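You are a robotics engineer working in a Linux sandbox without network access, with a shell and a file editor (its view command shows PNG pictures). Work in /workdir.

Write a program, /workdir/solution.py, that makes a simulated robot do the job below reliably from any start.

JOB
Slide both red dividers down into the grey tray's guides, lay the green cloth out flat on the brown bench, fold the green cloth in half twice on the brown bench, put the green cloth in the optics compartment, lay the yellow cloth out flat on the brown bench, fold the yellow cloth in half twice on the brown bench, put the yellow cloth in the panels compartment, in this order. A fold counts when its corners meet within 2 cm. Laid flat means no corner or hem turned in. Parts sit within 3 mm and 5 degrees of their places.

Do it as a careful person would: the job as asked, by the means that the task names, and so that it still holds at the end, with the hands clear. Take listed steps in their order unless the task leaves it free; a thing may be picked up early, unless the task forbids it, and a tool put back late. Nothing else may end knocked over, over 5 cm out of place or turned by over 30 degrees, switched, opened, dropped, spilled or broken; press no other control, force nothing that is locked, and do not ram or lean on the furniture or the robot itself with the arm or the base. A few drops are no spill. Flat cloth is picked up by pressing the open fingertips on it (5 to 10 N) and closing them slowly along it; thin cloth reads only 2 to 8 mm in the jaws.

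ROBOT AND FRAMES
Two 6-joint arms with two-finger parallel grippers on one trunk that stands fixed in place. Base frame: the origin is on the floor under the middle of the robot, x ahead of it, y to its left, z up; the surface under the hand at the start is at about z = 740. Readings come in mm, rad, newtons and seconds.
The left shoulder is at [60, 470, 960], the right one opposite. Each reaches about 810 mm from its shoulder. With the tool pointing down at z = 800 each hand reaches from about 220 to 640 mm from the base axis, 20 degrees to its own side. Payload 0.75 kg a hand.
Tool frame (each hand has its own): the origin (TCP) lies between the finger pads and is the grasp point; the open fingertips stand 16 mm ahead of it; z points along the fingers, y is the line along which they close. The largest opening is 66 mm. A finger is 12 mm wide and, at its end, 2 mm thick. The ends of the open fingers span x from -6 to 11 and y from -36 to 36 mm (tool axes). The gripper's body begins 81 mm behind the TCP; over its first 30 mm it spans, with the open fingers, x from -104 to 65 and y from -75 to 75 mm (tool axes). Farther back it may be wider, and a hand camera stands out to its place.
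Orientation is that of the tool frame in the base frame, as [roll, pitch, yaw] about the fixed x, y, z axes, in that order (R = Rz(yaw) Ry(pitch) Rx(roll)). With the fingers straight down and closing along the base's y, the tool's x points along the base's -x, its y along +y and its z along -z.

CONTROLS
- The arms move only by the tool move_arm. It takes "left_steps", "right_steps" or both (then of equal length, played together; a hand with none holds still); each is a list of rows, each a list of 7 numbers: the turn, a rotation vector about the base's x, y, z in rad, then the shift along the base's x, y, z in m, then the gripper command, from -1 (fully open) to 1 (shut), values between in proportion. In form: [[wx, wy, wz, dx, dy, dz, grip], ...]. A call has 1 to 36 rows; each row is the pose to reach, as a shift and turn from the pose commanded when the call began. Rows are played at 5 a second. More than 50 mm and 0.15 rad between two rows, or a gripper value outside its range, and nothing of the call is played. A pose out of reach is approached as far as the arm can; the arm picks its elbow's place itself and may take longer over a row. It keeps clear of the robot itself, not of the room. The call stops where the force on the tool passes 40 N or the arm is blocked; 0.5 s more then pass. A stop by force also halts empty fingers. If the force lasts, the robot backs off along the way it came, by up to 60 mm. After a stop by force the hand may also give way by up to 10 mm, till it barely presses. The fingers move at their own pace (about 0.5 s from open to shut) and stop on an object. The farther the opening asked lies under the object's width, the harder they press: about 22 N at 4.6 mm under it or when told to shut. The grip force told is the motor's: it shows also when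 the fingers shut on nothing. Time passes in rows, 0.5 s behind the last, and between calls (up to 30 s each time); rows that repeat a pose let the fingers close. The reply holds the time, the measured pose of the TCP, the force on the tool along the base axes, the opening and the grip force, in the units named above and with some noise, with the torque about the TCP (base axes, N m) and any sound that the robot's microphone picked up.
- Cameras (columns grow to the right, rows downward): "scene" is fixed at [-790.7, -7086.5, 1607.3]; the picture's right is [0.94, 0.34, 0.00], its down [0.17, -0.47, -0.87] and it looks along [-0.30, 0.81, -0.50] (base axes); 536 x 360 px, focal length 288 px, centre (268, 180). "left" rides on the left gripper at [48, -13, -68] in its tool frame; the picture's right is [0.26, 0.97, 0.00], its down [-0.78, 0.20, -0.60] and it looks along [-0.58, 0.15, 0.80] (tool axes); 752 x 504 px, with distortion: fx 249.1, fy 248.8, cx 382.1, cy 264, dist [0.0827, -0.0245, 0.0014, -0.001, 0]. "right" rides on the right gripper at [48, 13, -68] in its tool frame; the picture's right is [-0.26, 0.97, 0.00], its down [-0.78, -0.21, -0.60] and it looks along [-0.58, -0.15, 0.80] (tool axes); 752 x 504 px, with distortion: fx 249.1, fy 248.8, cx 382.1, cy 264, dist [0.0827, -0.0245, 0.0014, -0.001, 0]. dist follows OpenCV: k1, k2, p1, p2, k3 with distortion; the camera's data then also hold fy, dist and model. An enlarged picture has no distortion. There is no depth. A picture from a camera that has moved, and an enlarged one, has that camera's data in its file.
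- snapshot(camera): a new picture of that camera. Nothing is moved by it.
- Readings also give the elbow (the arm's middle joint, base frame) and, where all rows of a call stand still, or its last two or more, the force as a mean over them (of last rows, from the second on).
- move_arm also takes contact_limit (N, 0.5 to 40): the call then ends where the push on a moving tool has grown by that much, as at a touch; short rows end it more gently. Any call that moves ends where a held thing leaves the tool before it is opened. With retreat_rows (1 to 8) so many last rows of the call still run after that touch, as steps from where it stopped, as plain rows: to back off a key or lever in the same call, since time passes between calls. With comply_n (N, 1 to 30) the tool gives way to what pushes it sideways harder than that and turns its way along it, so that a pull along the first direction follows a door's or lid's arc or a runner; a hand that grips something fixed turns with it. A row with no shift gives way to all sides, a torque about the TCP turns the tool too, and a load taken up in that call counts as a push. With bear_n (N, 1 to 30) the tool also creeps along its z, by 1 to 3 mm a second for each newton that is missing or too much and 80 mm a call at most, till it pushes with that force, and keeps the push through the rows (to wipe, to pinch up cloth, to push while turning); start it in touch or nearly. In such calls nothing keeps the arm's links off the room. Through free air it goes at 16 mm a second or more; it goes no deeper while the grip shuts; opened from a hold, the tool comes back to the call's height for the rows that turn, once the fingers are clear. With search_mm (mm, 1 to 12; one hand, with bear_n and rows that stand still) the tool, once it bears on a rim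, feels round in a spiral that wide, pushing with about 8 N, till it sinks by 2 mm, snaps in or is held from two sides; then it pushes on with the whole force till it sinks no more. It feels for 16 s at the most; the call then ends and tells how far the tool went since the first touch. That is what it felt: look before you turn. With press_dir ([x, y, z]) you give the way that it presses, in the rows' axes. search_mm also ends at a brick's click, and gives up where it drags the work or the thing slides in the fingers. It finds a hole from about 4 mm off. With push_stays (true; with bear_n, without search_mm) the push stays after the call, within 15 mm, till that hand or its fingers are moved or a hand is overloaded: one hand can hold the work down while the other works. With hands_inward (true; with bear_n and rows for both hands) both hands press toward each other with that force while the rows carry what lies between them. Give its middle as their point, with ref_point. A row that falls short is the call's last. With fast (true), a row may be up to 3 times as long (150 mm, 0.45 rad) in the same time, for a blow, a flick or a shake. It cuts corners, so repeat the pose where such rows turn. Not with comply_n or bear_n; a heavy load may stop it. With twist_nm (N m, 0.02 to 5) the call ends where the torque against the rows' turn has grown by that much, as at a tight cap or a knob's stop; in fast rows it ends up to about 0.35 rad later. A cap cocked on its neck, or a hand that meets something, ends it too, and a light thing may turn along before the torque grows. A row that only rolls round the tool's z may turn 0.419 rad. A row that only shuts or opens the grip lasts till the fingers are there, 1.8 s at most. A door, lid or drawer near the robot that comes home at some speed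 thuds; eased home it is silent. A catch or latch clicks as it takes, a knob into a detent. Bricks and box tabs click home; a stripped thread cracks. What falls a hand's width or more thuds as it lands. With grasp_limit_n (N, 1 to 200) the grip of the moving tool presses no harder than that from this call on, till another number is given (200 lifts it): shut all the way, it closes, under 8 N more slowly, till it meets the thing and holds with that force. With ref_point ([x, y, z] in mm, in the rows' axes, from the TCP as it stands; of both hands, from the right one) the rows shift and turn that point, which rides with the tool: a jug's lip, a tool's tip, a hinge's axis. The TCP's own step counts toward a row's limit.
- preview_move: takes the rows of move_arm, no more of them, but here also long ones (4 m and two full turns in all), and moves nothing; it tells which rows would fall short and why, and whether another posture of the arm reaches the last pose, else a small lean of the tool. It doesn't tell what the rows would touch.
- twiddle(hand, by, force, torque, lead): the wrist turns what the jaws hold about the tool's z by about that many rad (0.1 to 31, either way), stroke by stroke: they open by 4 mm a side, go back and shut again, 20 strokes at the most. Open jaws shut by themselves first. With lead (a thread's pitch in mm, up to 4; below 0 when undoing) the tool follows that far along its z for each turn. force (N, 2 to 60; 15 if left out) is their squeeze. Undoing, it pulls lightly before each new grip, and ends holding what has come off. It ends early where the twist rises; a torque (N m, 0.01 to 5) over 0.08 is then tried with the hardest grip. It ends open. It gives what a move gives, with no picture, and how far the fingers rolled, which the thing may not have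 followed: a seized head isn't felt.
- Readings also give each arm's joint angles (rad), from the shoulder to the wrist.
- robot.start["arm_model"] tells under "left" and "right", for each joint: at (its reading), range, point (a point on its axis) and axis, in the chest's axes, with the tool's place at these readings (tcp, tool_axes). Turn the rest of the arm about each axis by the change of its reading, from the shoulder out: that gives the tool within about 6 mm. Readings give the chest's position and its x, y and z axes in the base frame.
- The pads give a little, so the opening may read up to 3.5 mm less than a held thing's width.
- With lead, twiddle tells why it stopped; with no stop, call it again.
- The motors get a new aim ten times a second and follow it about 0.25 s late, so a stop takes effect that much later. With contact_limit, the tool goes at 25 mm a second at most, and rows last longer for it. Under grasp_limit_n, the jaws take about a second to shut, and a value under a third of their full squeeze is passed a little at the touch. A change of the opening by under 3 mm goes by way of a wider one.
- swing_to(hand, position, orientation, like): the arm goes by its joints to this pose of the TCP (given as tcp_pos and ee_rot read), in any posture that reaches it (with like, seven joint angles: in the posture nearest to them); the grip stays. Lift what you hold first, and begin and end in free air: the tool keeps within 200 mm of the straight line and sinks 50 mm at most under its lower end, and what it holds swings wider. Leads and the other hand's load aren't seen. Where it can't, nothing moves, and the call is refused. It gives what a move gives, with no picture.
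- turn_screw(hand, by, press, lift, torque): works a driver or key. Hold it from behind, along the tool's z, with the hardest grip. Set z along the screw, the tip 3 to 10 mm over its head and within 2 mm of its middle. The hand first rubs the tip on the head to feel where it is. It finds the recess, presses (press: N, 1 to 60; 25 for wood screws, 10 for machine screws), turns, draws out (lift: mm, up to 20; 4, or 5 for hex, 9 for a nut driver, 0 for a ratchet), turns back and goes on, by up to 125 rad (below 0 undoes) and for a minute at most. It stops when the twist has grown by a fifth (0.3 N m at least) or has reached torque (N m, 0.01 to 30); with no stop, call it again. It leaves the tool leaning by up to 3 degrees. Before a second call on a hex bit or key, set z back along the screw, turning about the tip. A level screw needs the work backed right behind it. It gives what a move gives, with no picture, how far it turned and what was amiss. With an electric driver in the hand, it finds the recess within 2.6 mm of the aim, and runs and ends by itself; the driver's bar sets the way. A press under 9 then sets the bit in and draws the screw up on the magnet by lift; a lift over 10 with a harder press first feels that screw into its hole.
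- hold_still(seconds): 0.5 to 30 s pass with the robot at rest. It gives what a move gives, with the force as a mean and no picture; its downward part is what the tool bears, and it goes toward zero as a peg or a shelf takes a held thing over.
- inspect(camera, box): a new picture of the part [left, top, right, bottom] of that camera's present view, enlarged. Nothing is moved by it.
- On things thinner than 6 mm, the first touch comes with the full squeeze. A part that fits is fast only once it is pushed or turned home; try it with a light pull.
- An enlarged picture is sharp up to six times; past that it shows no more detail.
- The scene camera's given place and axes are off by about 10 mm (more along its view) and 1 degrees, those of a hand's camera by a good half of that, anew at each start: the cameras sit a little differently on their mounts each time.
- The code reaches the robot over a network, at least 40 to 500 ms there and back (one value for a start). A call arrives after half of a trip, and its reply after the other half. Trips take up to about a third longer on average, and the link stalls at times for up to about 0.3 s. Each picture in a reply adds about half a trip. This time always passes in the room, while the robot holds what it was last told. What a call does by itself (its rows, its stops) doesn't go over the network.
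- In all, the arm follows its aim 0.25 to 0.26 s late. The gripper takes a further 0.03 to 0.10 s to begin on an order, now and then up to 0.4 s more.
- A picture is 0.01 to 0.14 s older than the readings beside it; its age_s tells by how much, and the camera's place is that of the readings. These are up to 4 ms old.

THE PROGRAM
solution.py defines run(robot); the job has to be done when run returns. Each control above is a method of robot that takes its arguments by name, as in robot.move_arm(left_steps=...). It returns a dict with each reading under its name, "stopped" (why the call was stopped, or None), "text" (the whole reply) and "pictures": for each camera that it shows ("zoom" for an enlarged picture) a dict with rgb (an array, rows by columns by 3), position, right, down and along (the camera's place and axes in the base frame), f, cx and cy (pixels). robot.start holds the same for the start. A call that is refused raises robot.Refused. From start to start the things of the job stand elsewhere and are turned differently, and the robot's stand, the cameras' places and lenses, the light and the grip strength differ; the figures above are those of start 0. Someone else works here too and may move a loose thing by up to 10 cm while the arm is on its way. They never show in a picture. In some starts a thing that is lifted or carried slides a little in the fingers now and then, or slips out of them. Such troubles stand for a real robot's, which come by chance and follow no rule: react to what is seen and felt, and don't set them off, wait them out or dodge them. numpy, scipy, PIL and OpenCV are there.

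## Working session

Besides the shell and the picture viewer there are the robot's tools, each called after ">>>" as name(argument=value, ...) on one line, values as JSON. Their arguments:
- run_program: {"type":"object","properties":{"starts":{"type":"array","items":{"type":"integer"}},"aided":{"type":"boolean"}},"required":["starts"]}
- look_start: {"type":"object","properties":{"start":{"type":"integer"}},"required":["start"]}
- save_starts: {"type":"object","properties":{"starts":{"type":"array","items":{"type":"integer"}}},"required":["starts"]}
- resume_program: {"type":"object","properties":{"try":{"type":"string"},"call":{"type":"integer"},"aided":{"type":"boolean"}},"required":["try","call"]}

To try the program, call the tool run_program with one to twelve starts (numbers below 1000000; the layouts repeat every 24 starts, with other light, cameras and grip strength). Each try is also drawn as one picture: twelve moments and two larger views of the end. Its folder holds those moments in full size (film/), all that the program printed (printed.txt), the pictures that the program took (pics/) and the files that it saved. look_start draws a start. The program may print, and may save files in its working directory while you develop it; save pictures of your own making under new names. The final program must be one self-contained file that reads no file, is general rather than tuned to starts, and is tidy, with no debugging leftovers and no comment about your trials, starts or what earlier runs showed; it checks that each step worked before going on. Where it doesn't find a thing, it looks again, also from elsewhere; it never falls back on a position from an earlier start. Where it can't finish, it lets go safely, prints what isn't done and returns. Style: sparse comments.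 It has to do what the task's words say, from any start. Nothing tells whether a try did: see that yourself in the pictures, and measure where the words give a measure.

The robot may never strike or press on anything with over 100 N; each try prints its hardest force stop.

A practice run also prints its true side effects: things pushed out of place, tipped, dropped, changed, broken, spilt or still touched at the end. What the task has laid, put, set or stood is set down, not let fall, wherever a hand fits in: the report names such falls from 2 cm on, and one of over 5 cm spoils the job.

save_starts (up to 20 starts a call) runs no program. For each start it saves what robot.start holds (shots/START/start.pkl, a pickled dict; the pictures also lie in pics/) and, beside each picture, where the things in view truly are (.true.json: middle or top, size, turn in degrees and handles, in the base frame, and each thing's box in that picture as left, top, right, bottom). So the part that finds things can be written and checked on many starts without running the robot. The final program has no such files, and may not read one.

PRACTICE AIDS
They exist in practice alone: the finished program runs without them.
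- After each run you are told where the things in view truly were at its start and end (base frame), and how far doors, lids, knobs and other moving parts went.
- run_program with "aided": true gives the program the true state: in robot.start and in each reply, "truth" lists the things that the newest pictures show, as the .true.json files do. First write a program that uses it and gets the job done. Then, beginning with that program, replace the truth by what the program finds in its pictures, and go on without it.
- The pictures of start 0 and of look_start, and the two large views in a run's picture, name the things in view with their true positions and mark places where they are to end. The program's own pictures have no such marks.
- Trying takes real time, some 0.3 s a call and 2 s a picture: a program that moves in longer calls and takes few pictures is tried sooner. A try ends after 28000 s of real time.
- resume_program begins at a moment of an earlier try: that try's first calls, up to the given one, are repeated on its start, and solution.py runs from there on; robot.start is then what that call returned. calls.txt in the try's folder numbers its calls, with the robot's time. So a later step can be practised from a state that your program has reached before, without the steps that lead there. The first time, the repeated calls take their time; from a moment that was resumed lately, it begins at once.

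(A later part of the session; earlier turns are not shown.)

```bash
cd /workdir; cat src/p9_cloth.py; cat dev/dbg.py | head -150
```

```text
MOST_TUCKS = 6


class Spreader:
    """Finds one cloth and brings it to lie flat in front of the robot."""

    def __init__(self, cell, colour, views):
        self.cell, self.colour, self.hands = cell, colour, Hands(cell)
        self.edge = cell.scene.bench.corners()[:, 0].min()
        self.random = np.random.default_rng(0)
        # Where the hands last let go, and how likely it was a corner that they held.
        self.marks, self.by_hem = [], False
        self.best, self.stale, self.missed, self.touches, self.tucks = 0.0, 0, 0, [], 0
        self.locate(views)

    def locate(self, views):
        scene = self.cell.scene
        self.where = Sheet(views, self.colour, scene.tray, scene.bench.centre, reach=(400, 650), cell=4, height=10).centre

    def beside_tray(self, width):
        """The y nearest to the robot's middle at which something this wide lies clear of the tray."""
        return max(self.cell.scene.tray.corners()[:, 1].max() + 25 + width / 2, 0)

    @property
    def place(self):
        """The middle of the flat cloth."""
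        return vec(max(self.edge + 13, 280) + CLOTH_SIDE / 2, self.beside_tray(CLOTH_SIDE))

    def look(self, reach=230):
        """The cloth as both cameras see it from above."""
        cell = self.cell
        for attempt in range(4):
            cell.go({arm: (*cell.viewpoint(arm, raised(self.where)), MAX_OPENING) for arm in cell.arms}, rest=1)
            views = [cell.snap(arm, ring(self.where, reach) if reach < 400 else None) for arm in cell.arms]
            sheet = None
            with suppress(Failure):
                sheet = Sheet(views, self.colour, cell.scene.tray, self.where)
            if not sheet or sheet.sure.mean() < 0.9:
                self.free_fingers()
            if not sheet:
                self.locate(cell.look_round())
            else:
                inside = norm(sheet.outline - self.where).max() < reach + 10
                self.where = sheet.centre
                if inside or sheet.sure.mean() > 0.97 or attempt > 1:
                    trace_sheet(self, sheet)  #dbg
                    return sheet
            reach = 400
        raise Failure(f"the {self.colour} cloth isn't in sight")

    def shows_at_finger(self, arm):
        view, (tip, R) = self.cell.snap(arm), arm.pose
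        pixels = view.project(tip + np.outer([0.5, -0.5], R[:, 1]) * arm.width)
        return sample(grown(view.masks()[self.colour], 14), pixels).any()

    def free_fingers(self):
        """Cloth that shows at an open fingertip, even when that points across the room, has caught on it."""
        for arm in self.cell.arms:
            if self.shows_at_finger(arm):
                self.cell.go({arm: survey_pose(arm, 520, 330, BENCH_Z + 360, 0, 0.9)}, rest=1)
                if self.shows_at_finger(arm):
                    self.where, self.marks = vec(self.edge / 2 + 250, 40), []
                    self.hands.pull_off(arm, self.where)
                    raise Failure(f"the {self.colour} cloth had caught on a finger")

    def rated_tips(self, sheet):
        """The tips. What hung lowest is a corner, and now lies farthest from where the hands let go."""
        first = []
        if self.marks:
            offsets, span = sheet.outline - self.marks[0][0], self.marks[-1][0] - self.marks[0][0]
            first = [np.argmax(np.abs(offsets @ across(span)) if span.any() else norm(offsets))]
        tips = sheet.tips(*first)
        for xy, trust in self.marks:
            tip = min(tips, key=lambda tip: norm(tip.xy - xy))
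            if norm(tip.xy - xy) < 75:
                tip.trust, tip.held = max(0.8 * trust, 0.2) * np.interp(tip.angle, [1.8, 2.4], [1, 0.5]), True
        if first and not tips[0].held:
            tips[0].trust = np.interp(tips[0].angle, [1.9, 2.5], [1, 0.5])
        return tips[:7]

    def choose_pair(self, sheet, least, doubt):
        """Grips at the two tips that are most likely the ends of one hem, or None."""
        options, doubled = [], sheet.cover < 0.58
        for a, b in permutations(self.rated_tips(sheet), 2):
            length, stray = norm(b.xy - a.xy), sheet.waviness(a, b)
            # A square corner of a doubled cloth may be two corners.
            grips = [(top_grip if doubled and tip.angle > 1.25 and not tip.held else tip_grip)(tip) for tip in (a, b)]
            worth = a.trust * b.trust * np.interp(length, [140, 200, 245, 280, 310], [0.3, 0.7, 1, 1, 0.6])
            flaws = stray / 30 + abs(length - CLOTH_SIDE) / 40 + np.maximum(vec(a.angle, b.angle) - 1.75, 0).sum()
            if a.held and b.held and doubled:
                worth *= 0.3
            elif flaws < 2 and doubled:
                worth += (2 - flaws) * max(a.trust, b.trust) / 2
            elif flaws < 2 and min(a.angle, b.angle) > 1.0:
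                # An edge that didn't lay the cloth flat may be a fold.
                tried = a.held and b.held and self.by_hem and self.stale
                options.append(((worth + 2 - flaws) * (0.45 if tried else 1), hem_grips(sheet, a.index, b.index)))
            options.append((worth, grips))
        options = [(worth * np.exp(doubt * self.random.normal()), grips) for worth, grips in options
                   if worth > least and norm(grips[0].xy - grips[1].xy) > 135]
        for worth, grips in sorted(options, key=lambda option: -option[0])[:10]:
            choices = [dict(zip(self.cell.arms, order)) for order in (grips, grips[::-1])
                       if unit(order[0].xy - order[1].xy)[1] > -0.35]
            plans = [(plan[0], choice) for choice in choices for plan in [self.hands.plan(choice)] if plan]
            trace("pair" if plans else "no way", worth, [(g.xy.round().tolist(), g.opening, round(float(g.trust), 2)) for g in grips])  #dbg
            if plans:
                return min(plans, key=lambda plan: plan[0])[1]
        return None

    def lay(self, grips, sheet, turn_over):
        """Lifts the cloth with both hands and lays it down; one held by a hem keeps its face, or is turned over."""
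        cell, hands = self.cell, self.hands
        left, right = (grips[arm] for arm in cell.arms)
        by_hem = left.scoops
        outward = vec(-1 if by_hem and (left.jaw @ across(left.xy - right.xy) > 0) != turn_over else 1, 0)
        hands.take(grips, sheet if by_hem else None)
        trace_cloth(self, "took")  #dbg
        self.marks = []
        yaws = hands.lift_pair(raised((LIFTED_X, self.place[1]), 300))
        hands.check_hold(grips)
        if by_hem:
            yaws = {arm: -arm.side * np.pi / 2 for arm in yaws}
        hands.stretch(CLOTH_SIDE - 2 * CORNER_INSET if by_hem else 1.35 * CLOTH_SIDE)
        hands.check_hold(grips)
        span = norm(cell.left.tip - cell.right.tip)
        y = self.beside_tray(span + (2 * CORNER_INSET if by_hem else 70))
        x = self.place[0] + outward[0] * (CLOTH_SIDE / 2 - HEM_DEPTH + 2) if by_hem \
            else max(self.edge, 255) + np.interp(span, [160, 220], [215, 245])
        if outward[0] > 0:
            hands.drape(y, self.edge, x, yaws)
        else:
            hands.fling(y, x, yaws)
        trace_cloth(self, f"laid {outward[0]}")  #dbg
        self.check_laid()
        self.marks = [(arm.tip[:2], grips[arm].trust) for arm in cell.arms]
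        self.where, self.by_hem = (cell.left.tip + cell.right.tip)[:2] / 2 - 105 * outward, by_hem
        hands.release(cell.arms, outward, 12)

    def check_laid(self):
        """A cloth that one hand has lost on the way may hang over the edge; the other one draws it in."""
        holding = [arm for arm in self.cell.arms if self.hands.holds(arm)]
        if len(holding) == 1:
            self.draw_out(holding[0])
            raise Failure("a hand has lost the cloth")

    def lift_by_tip(self, sheet, arms, missed=0):
        """Takes a tip with one hand, or a heap by its middle, and lifts the cloth clear of the bench."""
        tray = self.cell.scene.tray
        tips = sorted(self.rated_tips(sheet), key=lambda tip: -tip.trust * norm(tip.xy - sheet.centre) * self.random.uniform(1, 1.3))
        grips = [(top_grip if missed % 2 or tip.angle > 1.3 else tip_grip)(tip) for tip in tips]
        spots = [sheet.centre] + [(sheet.centre + tip.xy) / 2 for tip in tips]
        if tray.clearance(sheet.centre) < 30:
            spots = sorted(sheet.points[::7], key=lambda xy: norm(compartments(tray) - xy).min())[:1] + spots
        heap = [Grip(xy, vec(0, 1), 60, 0.3) for xy in spots]
        for arm, grip in product(arms, heap + grips if missed > 1 or tray.clearance(sheet.centre) < 0 else grips + heap):
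            in_tray = tray.clearance(grip.xy) < 0
            if (not in_tray or norm(compartments(tray) - grip.xy).min() < 40) and self.hands.plan({arm: grip}):
                break
        else:
            raise Failure(f"the {self.colour} cloth is out of reach")
        self.hands.take({arm: grip}, floor=in_tray * (TRAY_FLOOR - BENCH_Z))
        self.marks = []
        inward = arm.shoulder[:2] + direction(arm.bearing(arm.tip)) * np.clip(norm((arm.tip - arm.shoulder)[:2]), 330, 560)
        inward[0] = max(inward[0], self.edge + 90)
        self.cell.move({arm: [self.hands.held_pose(arm, raised(arm.tip, 170), *yaw_and_lean(arm.pose[1])),
                              self.hands.held_pose(arm, raised(inward, 365), arm.bearing(arm.tip))]}, step=30)
        self.hands.check_hold([arm])
        return arm, grip.trust

    def draw_out(self, arm, trust=0.3):
        """Lays the cloth that hangs from this hand out in a line that both hands reach."""
        cell, hands, way = self.cell, self.hands, vec(0, arm.side)
        start = vec(self.place[0] - 5, self.beside_tray(200) - 85 if arm is cell.left else 100)
        top, room = raised(start, 365), np.inf if arm is cell.left else start[1] - cell.scene.tray.corners()[:, 1].max() - 50
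        cell.move({arm: [hands.held_pose(arm, raised(arm.tip, 365), arm.bearing(arm.tip)), hands.held_pose(arm, top, arm.bearing(top))],
                   cell.other(arm): [(*cell.viewpoint(cell.other(arm), raised(start, 110), height=300, back=350), MAX_OPENING)]},
                  step=30, rest=3)
        hands.check_hold([arm])
        length = np.clip(hang_length(cell.snap(cell.other(arm)), self.colour, arm.tip), 170, 360)
        trace("hang", length, true_cloth(self.colour) and I(arm.tip[2] - true_cloth(self.colour)[0][:, 2]))  #dbg
        path = [(0, min(length + 15, 365)), (25, length - 20), (0.6 * length, 0.42 * length), (length, 30), (length + 25, 8)]
        cell.move({arm: [hands.held_pose(arm, raised(start + way * min(far, room), height), arm.bearing(start), -0.4 * way * far / length)
                         for far, height in path]}, step=22, rest=1)
        self.marks = [(arm.tip[:2], trust)]
        self.where = arm.tip[:2] - way * min(length, room) / 2
        hands.release([arm], way, 12)

    def make_room(self, other_cloth):
        """Moves this cloth out of the way of the work on the other one."""
        cell, arm = self.cell, self.cell.left
        zones = [Box(raised((self.place[0] + 100, self.beside_tray(400))), np.eye(3), [265, 195, 1]),
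                 Box(raised(self.place + [-50, 140]), np.eye(3), [120, 200, 1])]
        grid = Plan(cell.scene.bench.centre, (350, 600), 15).xy.reshape(-1, 2)
        grid = grid[np.abs(norm(grid - arm.shoulder[:2]) - 490) < 130]
        room = np.min([zone.clearance(grid) for zone in zones] + [norm(grid - other_cloth) - 90, -cell.scene.bench.clearance(grid)], 0)
        goal = grid[np.argmax(np.minimum(room, 150) - 0.05 * norm(grid - self.place))]
        for attempt in range(5):
            with suppress(Failure):
                sheet = self.look()
                if min(zone.clearance(sheet.outline).min() for zone in zones) > 10 - 15 * attempt:
                    return
                trace("park", goal, room.max())  #dbg
                self.lift_by_tip(sheet, [arm], attempt)
                cell.move({arm: [self.hands.held_pose(arm, raised(goal, height), arm.bearing(goal))
                                 for height in (365, 365, 365, 200, 20)]}, step=22, rest=1)
                self.where = goal
            self.put_down()

    def lies_square(self, sheet):
        return sheet.cover > 0.94 and np.abs(sheet.measures()[1] - CLOTH_SIDE).max() < 13.5 \
            and norm(sheet.centre - self.place) < 28

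    def touch_due(self, sheet):
        """What a cloth that lies square still needs before it is folded, or None."""
        corners, _, gaps = sheet.measures()
        skew = np.ptp(norm(corners[:2] - corners[2:]))
        for touch, flaw, limits in ((self.square_up, skew, (7, 11)), (self.smooth_corners, gaps.max(), (7.5, 11))):
            done = self.touches.count(touch)
            if done < len(limits) and flaw > limits[done]:
                return touch
        return None

    @property
    def leeway(self):
        """A corner that stays turned in however often the cloth is laid anew is caught in itself, and is put up with."""
        return 11.0 * (self.tucks > MOST_TUCKS)

    def lies_flat(self, sheet):
        return self.lies_square(sheet) and not self.touch_due(sheet) and sheet.measures()[2].max() < 11 + self.leeway

    def smooth_corners(self, sheet):
        """Strokes out the corners that are turned in."""
        corners, _, gaps = sheet.measures()
        for pair in ((0, 3), (1, 2)):
            self.hands.smooth({arm: (corners[i], unit(corners[i] - sheet.centre)) for arm, i in zip(self.cell.arms, pair)
                               if gaps[i] > 6.5}, min(2.2 * gaps[list(pair)].max() + 16, 62))

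    def square_up(self, sheet):
        """Draws the shorter diagonal out to the length of the other one."""
        corners = quadrangle(sheet.outline)
        diagonals = corners[:2] - corners[2:]
        short = norm(diagonals).argmin()
        way = unit(diagonals[short])
        self.hands.slide({arm: (corner - arm.side * 24 * way, arm.side * way * (np.ptp(norm(diagonals)) / 4 + 3))
                          for arm, corner in zip(self.cell.arms, corners[short::2])})

    def spread(self, sheet):
        """One step toward lying flat."""
        cell = self.cell
        touch = not self.missed and self.lies_square(sheet) and self.touch_due(sheet)
        if touch:
            self.touches.append(touch)
            return touch(sheet)
        self.best, self.stale = (sheet.cover, 0) if sheet.cover > self.best + 0.03 else (self.best, self.stale + 1)
        # A corner that no stroke brings out is tucked under.
        tucked, self.touches = self.smooth_corners in self.touches, []
        self.tucks += tucked
        astray = cell.scene.bench.clearance(sheet.outline).max() > 15 or cell.scene.tray.clearance(sheet.centre) < 30
        grips = None
        if sheet.cover > 0.33 or self.marks and norm(sheet.outline - sheet.centre).max() > 115:
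            least = 0.12 if self.stale < np.interp(sheet.cover, [0.52, 0.7], [4, 10]) else 0.9
            grips = self.choose_pair(sheet, least, 0.07 * self.stale + 0.3 * self.missed)
        if grips:
            return self.lay(grips, sheet, turn_over=tucked or self.stale % 3 == 2)
        arms = cell.arms if (sheet.centre[1] > -60) != (self.missed % 3 == 2) else cell.arms[::-1]
        self.draw_out(*self.lift_by_tip(sheet, arms, self.missed + astray))
        self.best = 0.0

    def put_down(self):
        """Lowers whatever the hands hold to the bench, and lets go."""
        cell, hands = self.cell, self.hands
        holding = [arm for arm in cell.arms if hands.holds(arm)]
        with suppress(Failure):
            if len(holding) == 1 and holding[0].tip[2] > BENCH_Z + 150:
                return self.draw_out(holding[0])
        if holding:
            middle = np.mean([arm.tip for arm in holding], 0)
            shift = vec(max(self.edge + 0.6 * (middle[2] - BENCH_Z) - middle[0], 0), 0, 0)
            self.where = (middle + shift)[:2]
            with suppress(Failure):
                cell.move({arm: [hands.held_pose(arm, tip, *yaw_and_lean(arm.pose[1])) for tip in
                                 (arm.tip + shift, raised(arm.tip + shift, 14 + 40 * (cell.scene.tray.clearance(arm.tip) < 25)))]
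                           for arm in holding}, step=22)
        cell.let_go()
import pickle as _pk, time as _tm, os as _os
np.set_printoptions(precision=2, suppress=True, linewidth=200)
_LOG = {"t": 0.0, "n": 0, "t0": _tm.time(), "pics": 0, "out": None, "truth": None}
def trace(*a):
    if _LOG["out"] is None: _LOG["out"] = open(_os.environ.get("TRACE", "out.txt"), "a")
    print(f"[{_LOG['t']:.0f}s c{_LOG['n']} r{_tm.time()-_LOG['t0']:.0f}]", *[round(float(x), 2) if isinstance(x, (float, np.floating)) else x for x in a], file=_LOG["out"], flush=True)
def _rec(*a):
    with open("rec.pkl", "ab") as f: _pk.dump(a, f)
def trace_call(steps, options):
    _rec("call", steps, options)
def trace_reply(m, reply):
    _LOG["t"] = reply["time_s"]; _LOG["n"] += 1
    _rec("reply", {k: v for k, v in reply.items() if k != "pictures"})
    if reply["stopped"]: trace("STOP", reply["stopped"][:110])
    for line in reply["text"].splitlines():
        if "sound" in line or "heard" in line or "short" in line or "reach" in line: trace("TEXT", line[:200])
def trace_view(view, reply, tag):
    _LOG["n"] += 1; _LOG["pics"] += 1; _LOG["truth"] = reply.get("truth")
    view.id = _LOG["n"]
    _rec("view", _LOG["n"], tag, view.arm.name, dict(K=view.K, dist=view.dist, told=view.told, p=view.p, R=view.R, q=view.arm.q, width=view.width, mount=view.arm.mount), reply.get("truth"))
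def truth(name):
    return [t for t in _LOG["truth"] or [] if t["name"] == name]
def trace_image(name, im):
    cv2.imwrite(f"d_{_LOG['n']:04d}_{name}.png", im)
def trace_box(view, *boxes):
    im = view.rgb[..., ::-1].copy()
    for box, col in zip(boxes[::-1], [(0, 255, 0), (255, 200, 0)]):
        c = box.corners()
        for i, j in box.outline(view.p):
            px = view.project(np.linspace(c[i], c[j], 20)); cv2.polylines(im, [np.rint(px * 16).astype(np.int32)], False, col, 1, cv2.LINE_AA, 4)
    cv2.imwrite(f"d_{_LOG['n']:04d}_box.jpg", im)
def true_cloth(colour):
    t = truth(colour + ' cloth')
    return (np.array(t[0]['own_corners']) + _LOG.get('off', 0), t[0]['lies_open'], t[0]['top_z']) if t else None
def trace_truth(tag, colour):
    t = true_cloth(colour)
    trace(tag, *([(t[0] - [0, 0, 740]).round().astype(int).tolist(), t[1], t[2] - 740] if t else ['no truth']))
def trace_cloth(work, tag):
    if not _LOG.get('aided'): return
    c = work.cell
    arms = [a for a in c.arms if a.opening == 0] or c.arms
    c.snap(arms[0])
    trace_truth(tag + ' ' + ' '.join(f"{a.name[0]}{(a.tip - [0, 0, 740]).round().astype(int).tolist()}w{a.width}" for a in arms), work.colour)
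def trace_sheet(work, sh):
    ims = []
    for v in sh.views:
        px = v.project(raised(sh.plan.xy, 2)).astype(np.float32)
        ims.append(cv2.remap(v.rgb[..., ::-1], px[..., 0], px[..., 1], cv2.INTER_LINEAR))
    im = np.max(ims, 0).copy()
    cv2.polylines(im, [np.rint(sh.plan.cells(sh.outline)).astype(np.int32)], True, (255, 255, 255), 1)
    for t in sh.tips()[:7]: cv2.circle(im, tuple(int(x) for x in sh.plan.cells(t.xy)), int(2 + 8 * t.trust), (0, 0, 255), 1)
    t = true_cloth(work.colour)
    if t:
        for p in t[0]: cv2.drawMarker(im, tuple(int(x) for x in sh.plan.cells(p)), (255, 0, 0), cv2.MARKER_CROSS, 7, 1)
    cx, cy = np.clip(sh.plan.cells(sh.centre).astype(int), 150, im.shape[0] - 150)
    cv2.imwrite(f"d_{_LOG['n']:04d}_sheet.jpg", np.rot90(im[cy - 150:cy + 150, cx - 150:cx + 150][::-1], 1))
    try:
        q = quadrangle(sh.outline)
        trace(f"look {work.colour} area {sh.cover:.3f} sure {sh.sure.mean():.2f} sides", sh.measures()[1].round(), 'gaps', norm(sh.outline[:, None] - q).min(0).round(1), q.round().astype(int).tolist())
    except Exception as e: trace('look', sh.cover, repr(e))
    trace_truth('   truth', work.colour)
def trace_start(robot, c):
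    b = [t for t in robot.start.get('truth', []) if t['name'] == 'brown bench']
    _LOG['aided'] = 'truth' in robot.start
    if b: _LOG['off'] = np.r_[c.scene.bench.centre[:2] - b[0]['top'][:2], 0]
    _pk.dump(({a.name: (a.errors, a.mount, a.told_mount) for a in c.arms}, [(b.centre, b.R, b.half) for b in (c.scene.bench, c.scene.tray)], _LOG.get('off')), open('state.pkl', 'wb'))
class _Proxy:
    def __init__(s, robot, start): s.r, s.start = robot, start
    def __getattr__(s, k): return getattr(s.r, k)
def resumed(robot, base):
    st = int(base.split('start')[-1])
    c = Cell(_Proxy(robot, _pk.load(open(f'/workdir/shots/{st}/start.pkl', 'rb'))))
    arms, boxes, _LOG['off'] = _pk.load(open(f'/workdir/runs/{base}/state.pkl', 'rb'))
    _LOG['aided'] = True
    if _LOG['off'] is None: _LOG['off'] = 0
    for a in c.arms:
        a.errors, a.mount, a.told_mount = arms[a.name]; a.read(robot.start); a.aimed = a.fine_q
        a.opening = 0 if a.width < 14 else a.width
    c.scene = Scene.__new__(Scene); c.scene.bench, c.scene.tray = [Box(*b) for b in boxes]
    _pk.dump((arms, boxes, _LOG['off']), open('state.pkl', 'wb'))
    return c
def next_job():
    L = open('/workdir/dev/queue.txt').read().splitlines()
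    open('/workdir/dev/queue.txt', 'w').write('\n'.join(L[1:]))
    return L[0]
def result(*a):
    print(_os.path.basename(_os.getcwd()), *a, file=open('/workdir/dev/results.txt', 'a'), flush=True)

def I(a): return np.rint(a).astype(int).tolist()
def spread_of(colour):
    t = true_cloth(colour)
    if t is None: return 'no truth'
    p = t[0]; d = norm(p[:, None] - p)
    return f"max {d.max():.0f} pairs {np.sort(d[np.triu_indices(4, 1)])[:2].round()} open {t[1]} top {t[2] - 740}"

def trace_failure(f=None):
    import traceback, sys
    f = f or sys.exc_info()[1]
    trace("FAIL", f, '<', ' '.join(f"{x.name}" for x in traceback.extract_tb(f.__traceback__)[1:]))
def lay_variant(work, way, far, near): return way

def trace_miss(h, grips):
    for a in grips:
        if not h.holds(a): trace_image('miss', h.cell.snap(a).rgb[..., ::-1])
def work_on(c, colour, where):
    w = ClothWork.__new__(ClothWork)
    w.cell, w.colour, w.hands, w.edge, w.where, w.marks = c, colour, Hands(c), c.scene.bench.corners()[:, 0].min(), vec(*where), []
    w.by_hem = False; w.random = np.random.default_rng(0); w.best, w.stale, w.missed, w.touches = 0.0, 0, 0, []; w.tucks = SQ.get('tucks', 0)
    return w
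def watch(c, arm, target, height=260, back=330):
    pose=c.viewpoint(arm, raised(target, 20), height=height, back=back); old=c.rest_pose
    c.rest_pose=lambda a: pose if a is arm else old(a)
    def shot(tag, where=target, r=110):
        pts=np.vstack([raised(np.array(where)[:2]+r*direction(np.arange(8)*np.pi/4),z) for z in (0,50)])
        trace_image('w'+tag, c.snap(arm, pts).rgb[..., ::-1])
    return shot

def trace_watch(work, tag, r=130):
    if not _LOG.get('watch'): return
    c = work.cell; arm = c.left if c.left.opening else c.right; p = c.other(arm).tip
    pose = c.viewpoint(arm, p - 50 * UP, height=260, back=330)
    c.go({arm: pose}, rest=1)
    trace_image('w' + tag, c.snap(arm, np.vstack([raised(p[:2] + r * direction(np.arange(8) * np.pi / 4), z) for z in (0, p[2] - 740)])).rgb[..., ::-1])

def pairs_of(colour):
    t = true_cloth(colour)
    if t is None: return 'no truth'
    p = t[0]; o = np.argsort(-p[:, 1]); a, b = (p[sorted(k, key=lambda i: p[i, 2])] for k in (o[:2], o[2:]))
    return f"L{I(a[1] - a[0])} R{I(b[1] - b[0])}"

SQ = dict(inset=24, extra=6)
def flat_of(colour):
    t = true_cloth(colour)
    if t is None: return 'no truth'
    p = t[0]; return f"dt {norm(p[0] - p[2]) - norm(p[1] - p[3]):.0f} z {I(p[:, 2] - 740)} open {t[1]} top {t[2] - 740}"

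def trace_close(work, sheet):
    c = work.cell; k = quadrangle(sheet.outline)[1]
    trace_image('close', c.snap(c.left, ring(k + [20, -20], 60)).rgb[..., ::-1])

def trace_both(work, tag):
    if not _LOG.get('aided') or not SQ.get('pics', 1): return
    for a in work.cell.arms: trace_image(tag + a.name[0], work.cell.snap(a).rgb[..., ::-1])

def layers_of(colour):
    t = true_cloth(colour)
    if t is None: return 'no truth'
    p = t[0][np.argsort(t[0][:, 2])]; return f"{I(p - p[0] * [1, 1, 0] - [0, 0, 740])} planar {norm((p[:, None] - p)[..., :2]).max():.0f}"

DEADLINE = None
```

```bash
cd /workdir; ls runs/107_start83 | grep -v '^d_'; ls runs/107_start83/pics | head -5; ls runs/107_start83/film; ls dev/*.py | tr '\n' ' '; cat runs/107_start83/printed.txt | head; cat src/p2_view.py
```

```text
calls.txt
film
film.png
out.txt
pics
printed.txt
rec.pkl
solution.py
state.pkl
000_left.json
000_left.png
000_right.json
000_right.png
000_scene.json
00_0s.png
01_53s.png
02_112s.png
03_205s.png
04_334s.png
05_526s.png
06_765s.png
07_946s.png
08_1173s.png
09_1526s.png
10_1892s.png
11_2285s.png
dev/bodygap.py dev/build.py dev/crop.py dev/dbg.py dev/ex0.py dev/grips.py dev/grips2.py dev/laystat.py dev/lib0.py dev/mont.py dev/old_f2.py dev/old_p8.py dev/old_p9.py dev/picof.py dev/pluck.py dev/r3_fold.py dev/rec.py dev/sheets.py dev/sol.py dev/t1.py dev/t10.py dev/t11.py dev/t12.py dev/t13.py dev/t14.py dev/t15.py dev/t16.py dev/t17.py dev/t18.py dev/t19.py dev/t2.py dev/t20.py dev/t21.py dev/t22.py dev/t23.py dev/t24.py dev/t25.py dev/t26.py dev/t27.py dev/t28.py dev/t29.py dev/t3.py dev/t4.py dev/t5.py dev/t6.py dev/t7.py dev/t8.py dev/t9.py dev/vis0.py dev/x1.py dev/x10.py dev/x11.py dev/x12.py dev/x13.py dev/x14.py dev/x15.py dev/x16.py dev/x17.py dev/x18.py dev/x19.py dev/x2.py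 dev/x20.py dev/x21.py dev/x22.py dev/x23.py dev/x24.py dev/x25.py dev/x26.py dev/x27.py dev/x28.py dev/x29.py dev/x3.py dev/x30.py dev/x31.py dev/x32.py dev/x33.py dev/x34.py dev/x35.py dev/x36.py dev/x37.py dev/x38.py dev/x39.py dev/x4.py dev/x40.py dev/x41.py dev/x42.py dev/x5.py dev/x6.py dev/x7.py dev/x8.py dev/x9.py # Silhouette edges of the finger on the tool's +y side, with the jaws shut.
FINGER_EDGES = np.array([[[17.2, 22.2, -30], [8.1, 1.9, 16]],
                         [[8.1, 0, 16], [-1.8, 0, 16]],
                         [[-1.8, 0, 16], [-22.2, 5.7, -40]]])
FINGER_PARTS = [np.array([[8.1, 0, 16], [8.1, 2, 16], [-1.8, 0, 16], [17.2, 22.2, -30], [17, 5, -30],
                          [-22.2, 5.7, -40], [-20, 25, -40]]),
                np.array([[15, 5, -22], [16, 20, -24], [21, 6, -33], [21, 28, -33], [26, 7, -44], [26, 36, -44],
                          [26, 7, -56], [26, 38, -56], [-22.2, 5.7, -40], [-34, 8, -70], [-30, 40, -70]], float)]


def sample(image, pixels):
    x = np.clip(np.rint(pixels[..., 0]), 0, image.shape[1] - 1).astype(int)
    y = np.clip(np.rint(pixels[..., 1]), 0, image.shape[0] - 1).astype(int)
    return image[y, x]


def disc(radius):
    return cv2.getStructuringElement(cv2.MORPH_ELLIPSE, (2 * int(radius) + 1,) * 2)


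def grown(mask, radius):
    return cv2.dilate(mask.astype(np.uint8), disc(radius)) > 0


def shrunk(mask, radius):
    return cv2.erode(mask.astype(np.uint8), disc(radius)) > 0


def opened(mask, radius):
    return grown(shrunk(mask, radius), radius)


def blobs(mask, least=1):
    """The connected parts of a mask, the largest first."""
    count, labels, stats, _ = cv2.connectedComponentsWithStats(mask.astype(np.uint8))
    order = sorted(range(1, count), key=lambda i: -stats[i, cv2.CC_STAT_AREA])
    return [labels == i for i in order[:12] if stats[i, cv2.CC_STAT_AREA] >= least]


def contours(mask, mode=cv2.RETR_LIST):
    return [c[:, 0].astype(float) for c in cv2.findContours(mask.astype(np.uint8), mode, cv2.CHAIN_APPROX_NONE)[0]]


def edge_points(mask, strength, stride):
    """Sub-pixel points on the straighter parts of a mask's outline, and their outward normals."""
    points, normals = [np.zeros((0, 2))], [np.zeros((0, 2))]
    for contour in contours(mask):
        if len(contour) >= 30:
            tangent = np.roll(contour, -4, 0) - np.roll(contour, 4, 0)
            keep = (norm(tangent) > 6.5) & (contour > 5).all(1) & (contour < np.array(mask.shape[::-1]) - 6).all(1)
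            points.append(contour[keep][::stride])
            normals.append(across(unit(tangent))[keep][::stride])
    points, normals = np.vstack(points), np.vstack(normals)
    offsets = np.arange(-4, 4.1, 0.5)
    probes = points[:, None] + normals[:, None] * offsets[:, None]
    drop = np.maximum(-np.diff(map_coordinates(strength, [probes[..., 1], probes[..., 0]], order=1)), 0)
    drop = np.maximum(drop - 0.4 * drop.max(1, keepdims=True), 0) + 1e-9
    return points + normals * (drop @ (offsets[:-1] + 0.25) / drop.sum(1))[:, None], normals


def finger_segments(width):
    near = FINGER_EDGES + [0, width / 2, 0]
    return np.concatenate([near, (near * [1, -1, 1])[:, ::-1]])


class Edges:
    """Edge points as rays in the camera's frame, each with the normal of its edge."""

    def __init__(self, rays, normals):
        self.rays, self.normals = rays, normals

    def misses(self, segments, p, R):
        a, b = (segments[:, 0] - p) @ R, (segments[:, 1] - p) @ R
        planes = unit(np.cross(a, b))
        beside = (self.rays @ np.cross(planes, a).T > 0) & (self.rays @ np.cross(b, planes).T > 0)
        return np.where(beside & (self.normals @ planes.T > 0.85), np.abs(self.rays @ planes.T), np.inf)

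    def match(self, segments, p, R, tolerance):
        """The rays that lie near one of the projected segments, and which one each does."""
        misses = self.misses(segments, p, R)
        near = misses.min(1) < tolerance
        return self.rays[near], misses.argmin(1)[near]

    def without(self, segments, p, R, tolerance):
        far = self.misses(segments, p, R).min(1) >= tolerance
        return Edges(self.rays[far], self.normals[far])


def edge_misses(rays, which, segments, p, R):
    return (rays * (unit(np.cross(segments[:, 0] - p, segments[:, 1] - p)) @ R)[which]).sum(1)


def evened(which, most=10):
    """Weights that keep a long edge from counting for more than a few points."""
    return np.minimum(1, most / np.bincount(which, minlength=1)[which])


def fit_box(box, sights, spread, tolerances, hollow=False):
    """Fits a box to (edges, p, R) sights; spread is that of its shifts and turns in its own axes.

    With hollow, the edges are those of the background, and face into the box.
    """
    def placed(x):
        return box.moved(box.R @ x[:3], box.R @ x[3:])

    x, matches = np.zeros(6), []
    for tolerance in tolerances:
        now, matches = placed(x), []
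        for edges, p, R in sights:
            outline = now.outline(p)[:, ::-1 if hollow else 1]
            matches.append((*edges.match(now.corners()[outline], p, R, tolerance), outline, p, R))

        def residuals(y):
            corners = placed(y).corners()
            return np.concatenate([edge_misses(rays, which, corners[outline], p, R)
                                   for rays, which, outline, p, R in matches])

        x = robust_fit(residuals, x, spread, tolerance / 4, steps=2,
                       weight=np.concatenate([evened(match[1], 6) for match in matches]))
    return placed(x), np.concatenate([np.bincount(match[1], minlength=6) for match in matches])


class View:
    """A hand camera's picture with its true pose."""

    def __init__(self, picture, arm):
        self.arm, self.rgb, self.width = arm, picture["rgb"], arm.width
        self.K = np.array([[picture["f"], 0, picture["cx"]], [0, picture.get("fy", picture["f"]), picture["cy"]],
                           [0, 0, 1.0]])
        self.dist = np.array(picture.get("dist", np.zeros(5)), float)
        self.told = np.array(picture["position"], float), camera_axes(picture)
        self.posture = arm.posture(arm.q)
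        self.known_masks = None
        self.place()

    def place(self):
        self.p, self.R = self.arm.true_camera(self.posture, *self.told, self.arm.errors)

    def colours(self):
        """The smoothed picture, its log red/green and green/blue ratios, and its brightness."""
        image = cv2.GaussianBlur(self.rgb.astype(np.float32), (0, 0), 0.9) + 4
        return image, np.log(image[..., 0] / image[..., 1]), np.log(image[..., 1] / image[..., 2]), image.max(2)

    def rays(self, pixels):
        if not len(pixels):
            return np.zeros((0, 3))
        flat = cv2.undistortPointsIter(np.array(pixels, float).reshape(-1, 1, 2), self.K, self.dist, None, None,
                                       (3, 30, 1e-6))[:, 0]
        return unit(np.c_[flat, np.ones(len(flat))])

    def pixels(self, local):
        depth = np.maximum(local[..., 2], 1e-3)
        x, y = local[..., 0] / depth, local[..., 1] / depth
        r = np.minimum(x * x + y * y, 3.6)
        k1, k2, p1, p2, k3 = self.dist
        bent = np.stack([x * k + 2 * p1 * x * y + p2 * (r + 2 * x * x), y * k + p1 * (r + 2 * y * y) + 2 * p2 * x * y], -1)
        return bent * np.diag(self.K)[:2] + self.K[:2, 2]

    def project(self, points):
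        return self.pixels((points - self.p) @ self.R)

    def shows(self, pixels, margin=2):
        return ((pixels >= margin) & (pixels <= np.array(self.rgb.shape[1::-1]) - 1 - margin)).all(-1)

    def on_plane(self, pixels, height=0.0):
        rays = self.rays(pixels) @ self.R.T
        return self.p + rays * ((BENCH_Z + height - self.p[2]) / np.minimum(rays[:, 2], -1e-3))[:, None]

    def fingers(self, margin=3):
        mask = np.zeros(self.rgb.shape[:2], np.uint8)
        p, R = self.arm.mount
        for side in (1, -1):
            for part in FINGER_PARTS:
                local = ((part + [0, self.width / 2, 0]) * [1, side, 1] - p) @ R
                local[:, 2] = np.maximum(local[:, 2], 3)
                hull = cv2.convexHull((local[:, :2] / local[:, 2:]).astype(np.float32))[:, 0]
                rim = np.linspace(hull, np.roll(hull, -1, 0), 12, axis=1).reshape(-1, 2)
                cv2.fillPoly(mask, [np.rint(self.pixels(np.c_[rim, np.ones(len(rim))])).astype(np.int32)], 1)
        return grown(mask, margin)

    def masks(self):
        """Where the picture shows each of the things, told by colour."""
        if self.known_masks:
            return self.known_masks
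        _, u, v, value = self.colours()
        free = ~self.fingers(1)
        wood = (u > 0.07) & (u < 0.5) & (v > 0.09) & (v - 1.6 * u < 0.22) & (value > 45) & free
        masks = {"wood": wood,
                 "red": (u > 0.36) & (v < np.minimum(0.6 * u, u - 0.25)) & (value > 35),
                 "green": (u < -0.12) & (v > 0.08) & (value > 25),
                 "yellow": (v - 1.6 * u > 0.27) & (u > -0.08) & (v > 0.35) & (value > 50)}
        masks = {name: opened(mask, 1) for name, mask in masks.items()}
        masks["grey"] = (np.abs(u) < 0.2) & (u < 0.1) & (v < 0.15) & free
        self.known_masks = masks
        return masks

    def edges(self, points, normals):
        rays = self.rays(points)
        planes = unit(np.cross(rays, self.rays(points + across(normals)) - rays))
        return Edges(rays, planes * np.sign(((self.rays(points + normals) - rays) * planes).sum(1))[:, None])

    def wood_edges(self):
        image, masks = self.colours()[0], self.masks()
        points, normals = edge_points(masks["wood"], image[..., 0] - image[..., 2], 4)
        outside = points + 4 * normals
        keep = sample(masks["grey"], outside) & ~sample(self.fingers(5), outside)
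        return self.edges(points[keep], normals[keep])


class Plan:
    """A grid over the bench, seen from above."""

    def __init__(self, centre, reach, cell):
        self.cell = cell
        self.origin = np.array(centre[:2], float) - reach
        x, y = (np.arange(int(n)) * cell for n in np.broadcast_to(reach, 2) * 2 / cell + 1)
        self.xy = self.origin + np.stack(np.meshgrid(x, y), -1)

    def lookup(self, view, height=0.0):
        """A function that lays a picture's mask onto the grid at this height."""
        pixels = view.project(raised(self.xy, height))
        inside = view.shows(pixels)
        return lambda mask: sample(mask, pixels) & inside

    def world(self, cells):
        return self.origin + np.asarray(cells) * self.cell

    def cells(self, xy):
        return (np.asarray(xy)[..., :2] - self.origin) / self.cell


def rectangle(xy):
    """Centre, heading of the long side and half sizes of the tightest rectangle."""
    centre, size, angle = cv2.minAreaRect(xy.astype(np.float32))
    yaw = np.radians(angle) + (np.pi / 2 if size[1] > size[0] else 0)
    return np.array(centre, float), wrap(yaw, np.pi), np.sort(size)[::-1] / 2
```

```bash
cd /workdir; for r in runs/10[3-6]_*; do grep -hE 'RES folded|RES stowed' $r/out.txt | grep -v 'no truth' | sed -e 's/np.float64(\([^)]*\))/\1/g' -e 's/ r[0-9]*\]/]/' -e 's/, /,/g' | cut -c1-200 | sed "s|^|$(basename $r) |"; done | head -120
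```

```text
106_start49 [546s c255] RES folded? 1 [-2,9,11,-1] [1,5,12,2] worst 2 5.17 recess [14,31] L[1,-14,3] R[-31,11,8]
106_start49 [760s c348] RES folded? 1 [0,5,2,-2] [11,7,4,2] worst 2 -3.68 recess [8,9] L[-7,-8,3] R[4,4,3]
106_start49 [799s c366] RES folded? 2 [-7,4,5,-3] [7,5,5,5] worst 2 -6.35 recess [13] [[0,0,1],[-4,-8,1],[-3,-11,8],[1,2,9]] planar 14
106_start49 [861s c386] RES stowed? True 1.03 [5,7,2,3] 9 [[0,0,5],[0,-5,8],[4,-8,12],[8,2,16]] planar 11
106_start49 [1093s c491] RES folded? 1 [-1,5,-1,-2] [4,7,4,2] worst 2 -6.05 recess [3,11] L[-3,-1,0] R[-3,11,9]
106_start49 [1139s c511] RES folded? 2 [7,-1,0,-3] [14,3,2,3] worst 0 -4.45 recess [11] [[0,0,1],[-17,3,1],[-4,-2,1],[-6,4,7]] planar 17
106_start49 [1200s c531] RES stowed? True 0.95 [0,5,4,1] 5 [[0,0,5],[7,-1,6],[0,-1,6],[4,-5,13]] planar 7
106_start53 [432s c209] RES folded? 1 [7,16,-4,-3] [1,19,5,3] worst 9 5.14 recess [1,2] L[-38,-18,0] R[2,-14,0]
106_start53 [659s c326] RES folded? 1 [-1,6,-1,4] [1,4,8,5] worst 10 -5.96 recess [2,11] L[-3,-2,0] R[10,-6,0]
106_start53 [835s c418] RES folded? 1 [0,4,1,1] [1,4,5,7] worst 2 -4.86 recess [6,6] L[4,-2,11] R[3,7,1]
106_start53 [873s c436] RES folded? 2 [1,3,3,-3] [2,3,2,2] worst 1 -8.19 recess [9] [[0,0,1],[3,0,4],[0,-8,8],[-3,-5,10]] planar 9
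106_start53 [892s c444] RES folded? 2 [1,3,4,-4] [2,3,3,2] worst 2 -7.93 recess [8] [[0,0,1],[3,0,4],[0,-8,8],[-3,-5,10]] planar 9
106_start53 [1164s c569] RES folded? 1 [-2,9,2,1] [0,6,13,0] worst 10 -0.32 recess [9,15] L[1,-7,12] R[-12,11,5]
106_start53 [1750s c858] RES folded? 1 [2,3,-1,0] [1,6,4,11] worst 0 -3.79 recess [5,0] L[-1,-5,1] R[-4,-1,1]
106_start53 [1788s c876] RES folded? 2 [3,0,1,2] [2,7,1,2] worst 9 -6.82 recess [11] [[0,0,6],[1,3,6],[-2,-10,6],[-6,0,7]] planar 13
106_start53 [1806s c884] RES folded? 2 [3,1,1,2] [2,7,2,2] worst 9 -6.25 recess [11] [[0,0,6],[1,3,6],[-2,-10,6],[-6,0,7]] planar 13
106_start53 [2200s c1072] RES folded? 1 [-3,2,3,-3] [2,2,9,2] worst 2 -2.95 recess [10,1] L[4,-6,11] R[15,-6,2]
106_start53 [2240s c1092] RES folded? 2 [6,1,-2,0] [3,9,2,3] worst 9 -4.73 recess [18] [[0,0,5],[-8,-13,9],[0,-18,9],[3,-3,12]] planar 18
106_start57 [941s c473] RES folded? 1 [1,4,2,2] [13,5,6,2] worst 2 -3.57 recess [5,0] L[1,-5,11] R[4,-6,1]
106_start57 [1312s c653] RES folded? 1 [-2,4,1,2] [1,6,2,7] worst 2 -4.97 recess [0,8] L[3,6,11] R[4,6,1]
106_start57 [1349s c671] RES folded? 2 [-1,5,1,0] [1,4,4,1] worst 1 -6.69 recess [9] [[0,0,1],[0,6,9],[2,-2,10],[9,8,11]] planar 12
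106_start57 [1400s c691] RES stowed? True 1.03 [4,7,3,1] 14 [[0,0,5],[8,-5,16],[13,0,17],[3,0,18]] planar 13
106_start59 [630s c345] RES folded? 1 [0,6,0,1] [6,5,6,9] worst 0 -5.16 recess [0,3] L[3,-1,0] R[2,0,10]
106_start59 [664s c363] RES folded? 2 [-2,3,5,2] [4,3,3,5] worst 2 -6.6 recess [27] [[0,0,1],[-3,0,1],[3,5,1],[5,-16,24]] planar 21
106_start59 [1056s c564] RES folded? 1 [0,4,2,6] [2,3,7,1] worst 2 -3.92 recess [0,3] L[-3,0,3] R[1,0,15]
106_start59 [1092s c584] RES folded? 2 [-2,3,5,2] [2,5,3,4] worst 2 -6.57 recess [23] [[0,0,1],[-3,0,1],[6,6,2],[3,-11,24]] planar 17
106_start59 [1431s c763] RES folded? 1 [-1,6,-1,3] [0,5,4,2] worst 1 -6.06 recess [13,0] L[-8,-14,0] R[0,-2,1]
106_start59 [1620s c870] RES folded? 1 [3,4,0,4] [3,2,2,13] worst 0 -2.92 recess [1,7] L[-5,0,3] R[6,4,2]
106_start59 [1655s c890] RES folded? 2 [-2,-2,3,-1] [15,7,3,1] worst 8 -4.24 recess [1] [[0,0,2],[-3,1,4],[0,8,13],[-5,6,15]] planar 8
106_start59 [1705s c909] RES stowed? True 1.14 [30,13,1,1] 5 [[0,0,6],[1,2,8],[-6,-6,35],[-7,-12,40]] planar 16
106_start59 [1946s c1038] RES folded? 1 [-3,4,-2,0] [0,4,4,2] worst 14 -6.8 recess [5,8] L[4,3,8] R[1,8,1]
106_start60 [405s c205] RES folded? 1 [-5,3,4,1] [4,5,2,9] worst 2 -1.8 recess [0,6] L[1,3,2] R[5,7,1]
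106_start60 [443s c225] RES folded? 2 [-2,3,3,-1] [3,3,3,2] worst 2 -8.31 recess [7] [[0,0,2],[2,3,7],[6,0,11],[0,-1,14]] planar 6
106_start60 [491s c244] RES stowed? True 1.02 [7,5,2,2] 8 [[0,0,5],[3,2,9],[10,0,14],[5,-6,14]] planar 10
106_start60 [822s c415] RES folded? 1 [1,2,0,-1] [13,3,5,8] worst 13 -1.08 recess [2,5] L[-2,-1,7] R[2,-7,0]
106_start60 [858s c433] RES folded? 2 [0,-2,2,2] [9,4,2,4] worst 9 -9.39 recess [13] [[0,0,1],[-3,-2,8],[12,-21,11],[-1,-10,12]] planar 24
106_start60 [907s c453] RES stowed? True 0.99 [4,6,5,1] 13 [[0,0,5],[-4,-25,7],[-1,-2,13],[10,-9,15]] planar 25
106_start62 [451s c239] RES folded? 1 [-5,7,6,0] [3,9,9,13] worst 2 0.71 recess [8,0] L[-5,-8,0] R[-6,-2,2]
106_start62 [708s c376] RES folded? 1 [-21,13,4,0] [0,8,14,1] worst 14 9.14 recess [0,1] L[-1,-11,1] R[17,-7,0]
106_start62 [1022s c535] RES folded? 1 [0,8,-1,0] [1,4,7,3] worst 1 -4.85 recess [6,0] L[-1,-8,1] R[-2,-8,3]
106_start62 [1058s c555] RES folded? 2 [2,3,3,0] [1,7,2,3] worst 9 -6.01 recess [24] [[0,0,1],[1,8,1],[5,4,2],[-1,-15,3]] planar 23
106_start62 [1258s c658] RES folded? 1 [1,1,1,5] [12,4,3,3] worst 2 -4.52 recess [1,9] L[0,1,10] R[3,-10,0]
106_start62 [1293s c678] RES folded? 1 [-4,-3,38,23] [3,18,4,16] worst 13 38.02 recess [2,2] L[-41,-55,10] R[59,-50,7]
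106_start62 [1695s c892] RES folded? 1 [-1,4,0,-2] [2,6,8,2] worst 2 -5.16 recess [1,5] L[-1,-1,4] R[3,3,15]
106_start62 [1730s c911] RES folded? 2 [-1,2,0,-1] [1,2,3,3] worst 14 -7.42 recess [21] [[0,0,1],[-2,-1,2],[2,-5,3],[3,-15,18]] planar 15
106_start62 [2012s c1058] RES folded? 1 [-1,3,1,-1] [2,3,4,2] worst 2 -4.49 recess [8,2] L[6,-4,0] R[2,2,5]
106_start62 [2048s c1078] RES folded? 2 [-4,0,6,1] [0,1,4,4] worst 14 -4.56 recess [13] [[0,0,1],[19,3,1],[2,-5,2],[2,-11,3]] planar 22
106_start62 [2066s c1086] RES folded? 2 [-3,0,6,1] [1,2,4,5] worst 14 -5.01 recess [13] [[0,0,1],[19,3,1],[2,-5,2],[2,-11,3]] planar 22
106_start63 [420s c232] RES folded? 1 [0,1,-2,0] [1,6,4,4] worst 13 -2.37 recess [1,4] L[2,7,5] R[-2,5,4]
106_start63 [454s c250] RES folded? 2 [3,1,2,-8] [7,5,4,0] worst 13 -2.35 recess [9] [[0,0,1],[2,7,2],[-3,2,8],[1,-4,11]] planar 11
106_start63 [508s c270] RES stowed? True 0.94 [3,7,2,5] 10 [[0,0,5],[5,1,6],[5,-10,10],[9,-5,12]] planar 11
106_start63 [793s c431] RES folded? 1 [-3,11,6,3] [3,3,20,2] worst 10 6.88 recess [1,4] L[2,-7,0] R[26,-15,0]
106_start63 [927s c506] RES folded? 1 [-1,-2,1,4] [13,3,2,4] worst 2 -4.93 recess [8,3] L[2,-3,1] R[0,5,1]
106_start63 [1321s c721] RES folded? 1 [1,4,1,3] [12,7,6,2] worst 0 -4.16 recess [1,6] L[3,4,3] R[-1,7,9]
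106_start63 [1358s c741] RES folded? 2 [1,7,3,-2] [9,5,6,4] worst 1 -4.34 recess [14] [[0,0,2],[2,6,5],[-1,7,7],[1,-4,14]] planar 11
106_start63 [1405s c760] RES stowed? True 1.03 [16,4,1,1] 7 [[0,0,8],[-5,1,8],[-8,-1,8],[-2,-5,14]] planar 8
106_start65 [486s c242] RES folded? 1 [1,3,2,5] [1,4,3,4] worst 2 -3.62 recess [3,6] L[2,-3,1] R[4,2,1]
106_start65 [527s c262] RES folded? 2 [1,-6,4,10] [11,3,3,1] worst 12 -1.22 recess [31] [[0,0,1],[2,-3,2],[12,-27,7],[-3,14,9]] planar 44
106_start65 [781s c396] RES folded? 1 [-1,5,3,1] [4,4,5,7] worst 2 -2.78 recess [3,15] L[1,-2,1] R[4,11,15]
106_start65 [1001s c509] RES folded? 1 [-3,2,2,-2] [4,7,5,2] worst 13 -1.82 recess [2,5] L[-2,-4,3] R[2,0,4]
106_start65 [1039s c529] RES folded? 2 [-3,2,5,0] [4,3,5,3] worst 2 -6.74 recess [13] [[0,0,1],[-1,-4,5],[6,2,8],[8,-7,9]] planar 11
106_start65 [1090s c547] RES stowed? True 1.01 [8,4,2,2] 13 [[0,0,5],[2,-4,8],[10,-8,10],[13,0,10]] planar 13
106_start65 [1322s c651] RES folded? 1 [7,6,-10,0] [11,3,5,4] worst 0 1.79 recess [1,5] L[-2,3,1] R[0,6,1]
106_start65 [1435s c706] RES folded? 1 [4,2,0,-3] [8,3,4,13] worst 0 -1.89 recess [2,5] L[-3,-1,5] R[0,3,5]
106_start65 [1473s c726] RES folded? 2 [-3,4,3,-3] [5,1,6,2] worst 1 -7.51 recess [13] [[0,0,1],[2,1,1],[0,5,7],[8,-1,16]] planar 10
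106_start65 [1524s c745] RES stowed? True 0.97 [5,3,2,0] 9 [[0,0,5],[1,0,10],[6,1,14],[9,-6,25]] planar 11
106_start66 [1827s c847] RES folded? 1 [1,6,0,3] [1,3,3,2] worst 0 -4.95 recess [5,18] L[4,-2,12] R[-19,-19,1]
106_start66 [2033s c945] RES folded? 1 [-1,3,2,2] [10,4,2,3] worst 2 -3.97 recess [4,16] L[2,0,13] R[-17,-22,0]
106_start67 [366s c212] RES folded? 1 [-3,3,1,1] [2,6,6,9] worst 2 -4.43 recess [3,4] L[0,-4,1] R[4,-1,0]
106_start67 [401s c231] RES folded? 2 [-4,1,0,1] [3,2,3,2] worst 14 -9.08 recess [20] [[0,0,2],[1,-4,3],[3,-16,5],[10,-2,6]] planar 16
106_start67 [809s c444] RES folded? 1 [3,5,-4,0] [2,5,7,4] worst 0 -2.99 recess [1,2] L[-10,-5,0] R[0,3,10]
106_start67 [844s c464] RES folded? 2 [15,0,-5,-2] [4,15,2,2] worst 0 3.79 recess [19] [[0,0,1],[8,4,1],[16,-5,5],[-14,-8,17]] planar 30
106_start67 [1148s c620] RES folded? 1 [-2,2,0,-3] [0,5,3,3] worst 2 -5.39 recess [2,0] L[1,0,0] R[-6,1,1]
106_start67 [1180s c638] RES folded? 2 [-3,1,0,-2] [1,3,4,2] worst 14 -9.24 recess [8] [[0,0,1],[1,-2,1],[0,3,6],[4,-2,15]] planar 6
106_start67 [1225s c657] RES stowed? True 0.97 [5,7,2,3] 14 [[0,0,5],[0,-4,5],[6,2,9],[15,-8,19]] planar 17
106_start67 [1554s c849] RES folded? 1 [-1,7,1,0] [3,5,6,3] worst 2 -4.95 recess [1,3] L[-1,4,4] R[0,-4,1]
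106_start67 [1586s c867] RES folded? 2 [-2,4,3,-2] [3,2,3,2] worst 1 -7.15 recess [11] [[0,0,1],[0,4,3],[1,-7,9],[1,-4,9]] planar 11
106_start67 [1631s c887] RES stowed? True 1.06 [5,7,3,5] 11 [[0,0,13],[13,-10,14],[14,-3,22],[4,0,23]] planar 16
106_start68 [377s c216] RES folded? 1 [2,7,2,1] [5,5,3,16] worst 2 -3.26 recess [1,11] L[3,4,7] R[-2,10,10]
106_start68 [411s c236] RES folded? 2 [1,-2,0,-4] [8,3,3,1] worst 14 -8.29 recess [14] [[0,0,1],[2,4,1],[-6,5,2],[4,1,19]] planar 11
106_start68 [466s c254] RES stowed? True 0.96 [4,6,3,1] 8 [[0,0,5],[2,4,5],[3,1,7],[5,-6,18]] planar 10
106_start68 [808s c443] RES folded? 1 [2,4,2,5] [2,8,4,8] worst 0 -3.34 recess [3,6] L[-1,-2,4] R[0,5,7]
106_start68 [842s c463] RES folded? 2 [3,3,2,-1] [3,3,4,3] worst 1 -8.34 recess [8] [[0,0,6],[0,-3,7],[-4,3,7],[3,-4,9]] planar 10
106_start68 [891s c481] RES stowed? True 0.96 [2,7,3,4] 16 [[0,0,11],[-3,-10,13],[0,-3,14],[-2,-17,16]] planar 17
```

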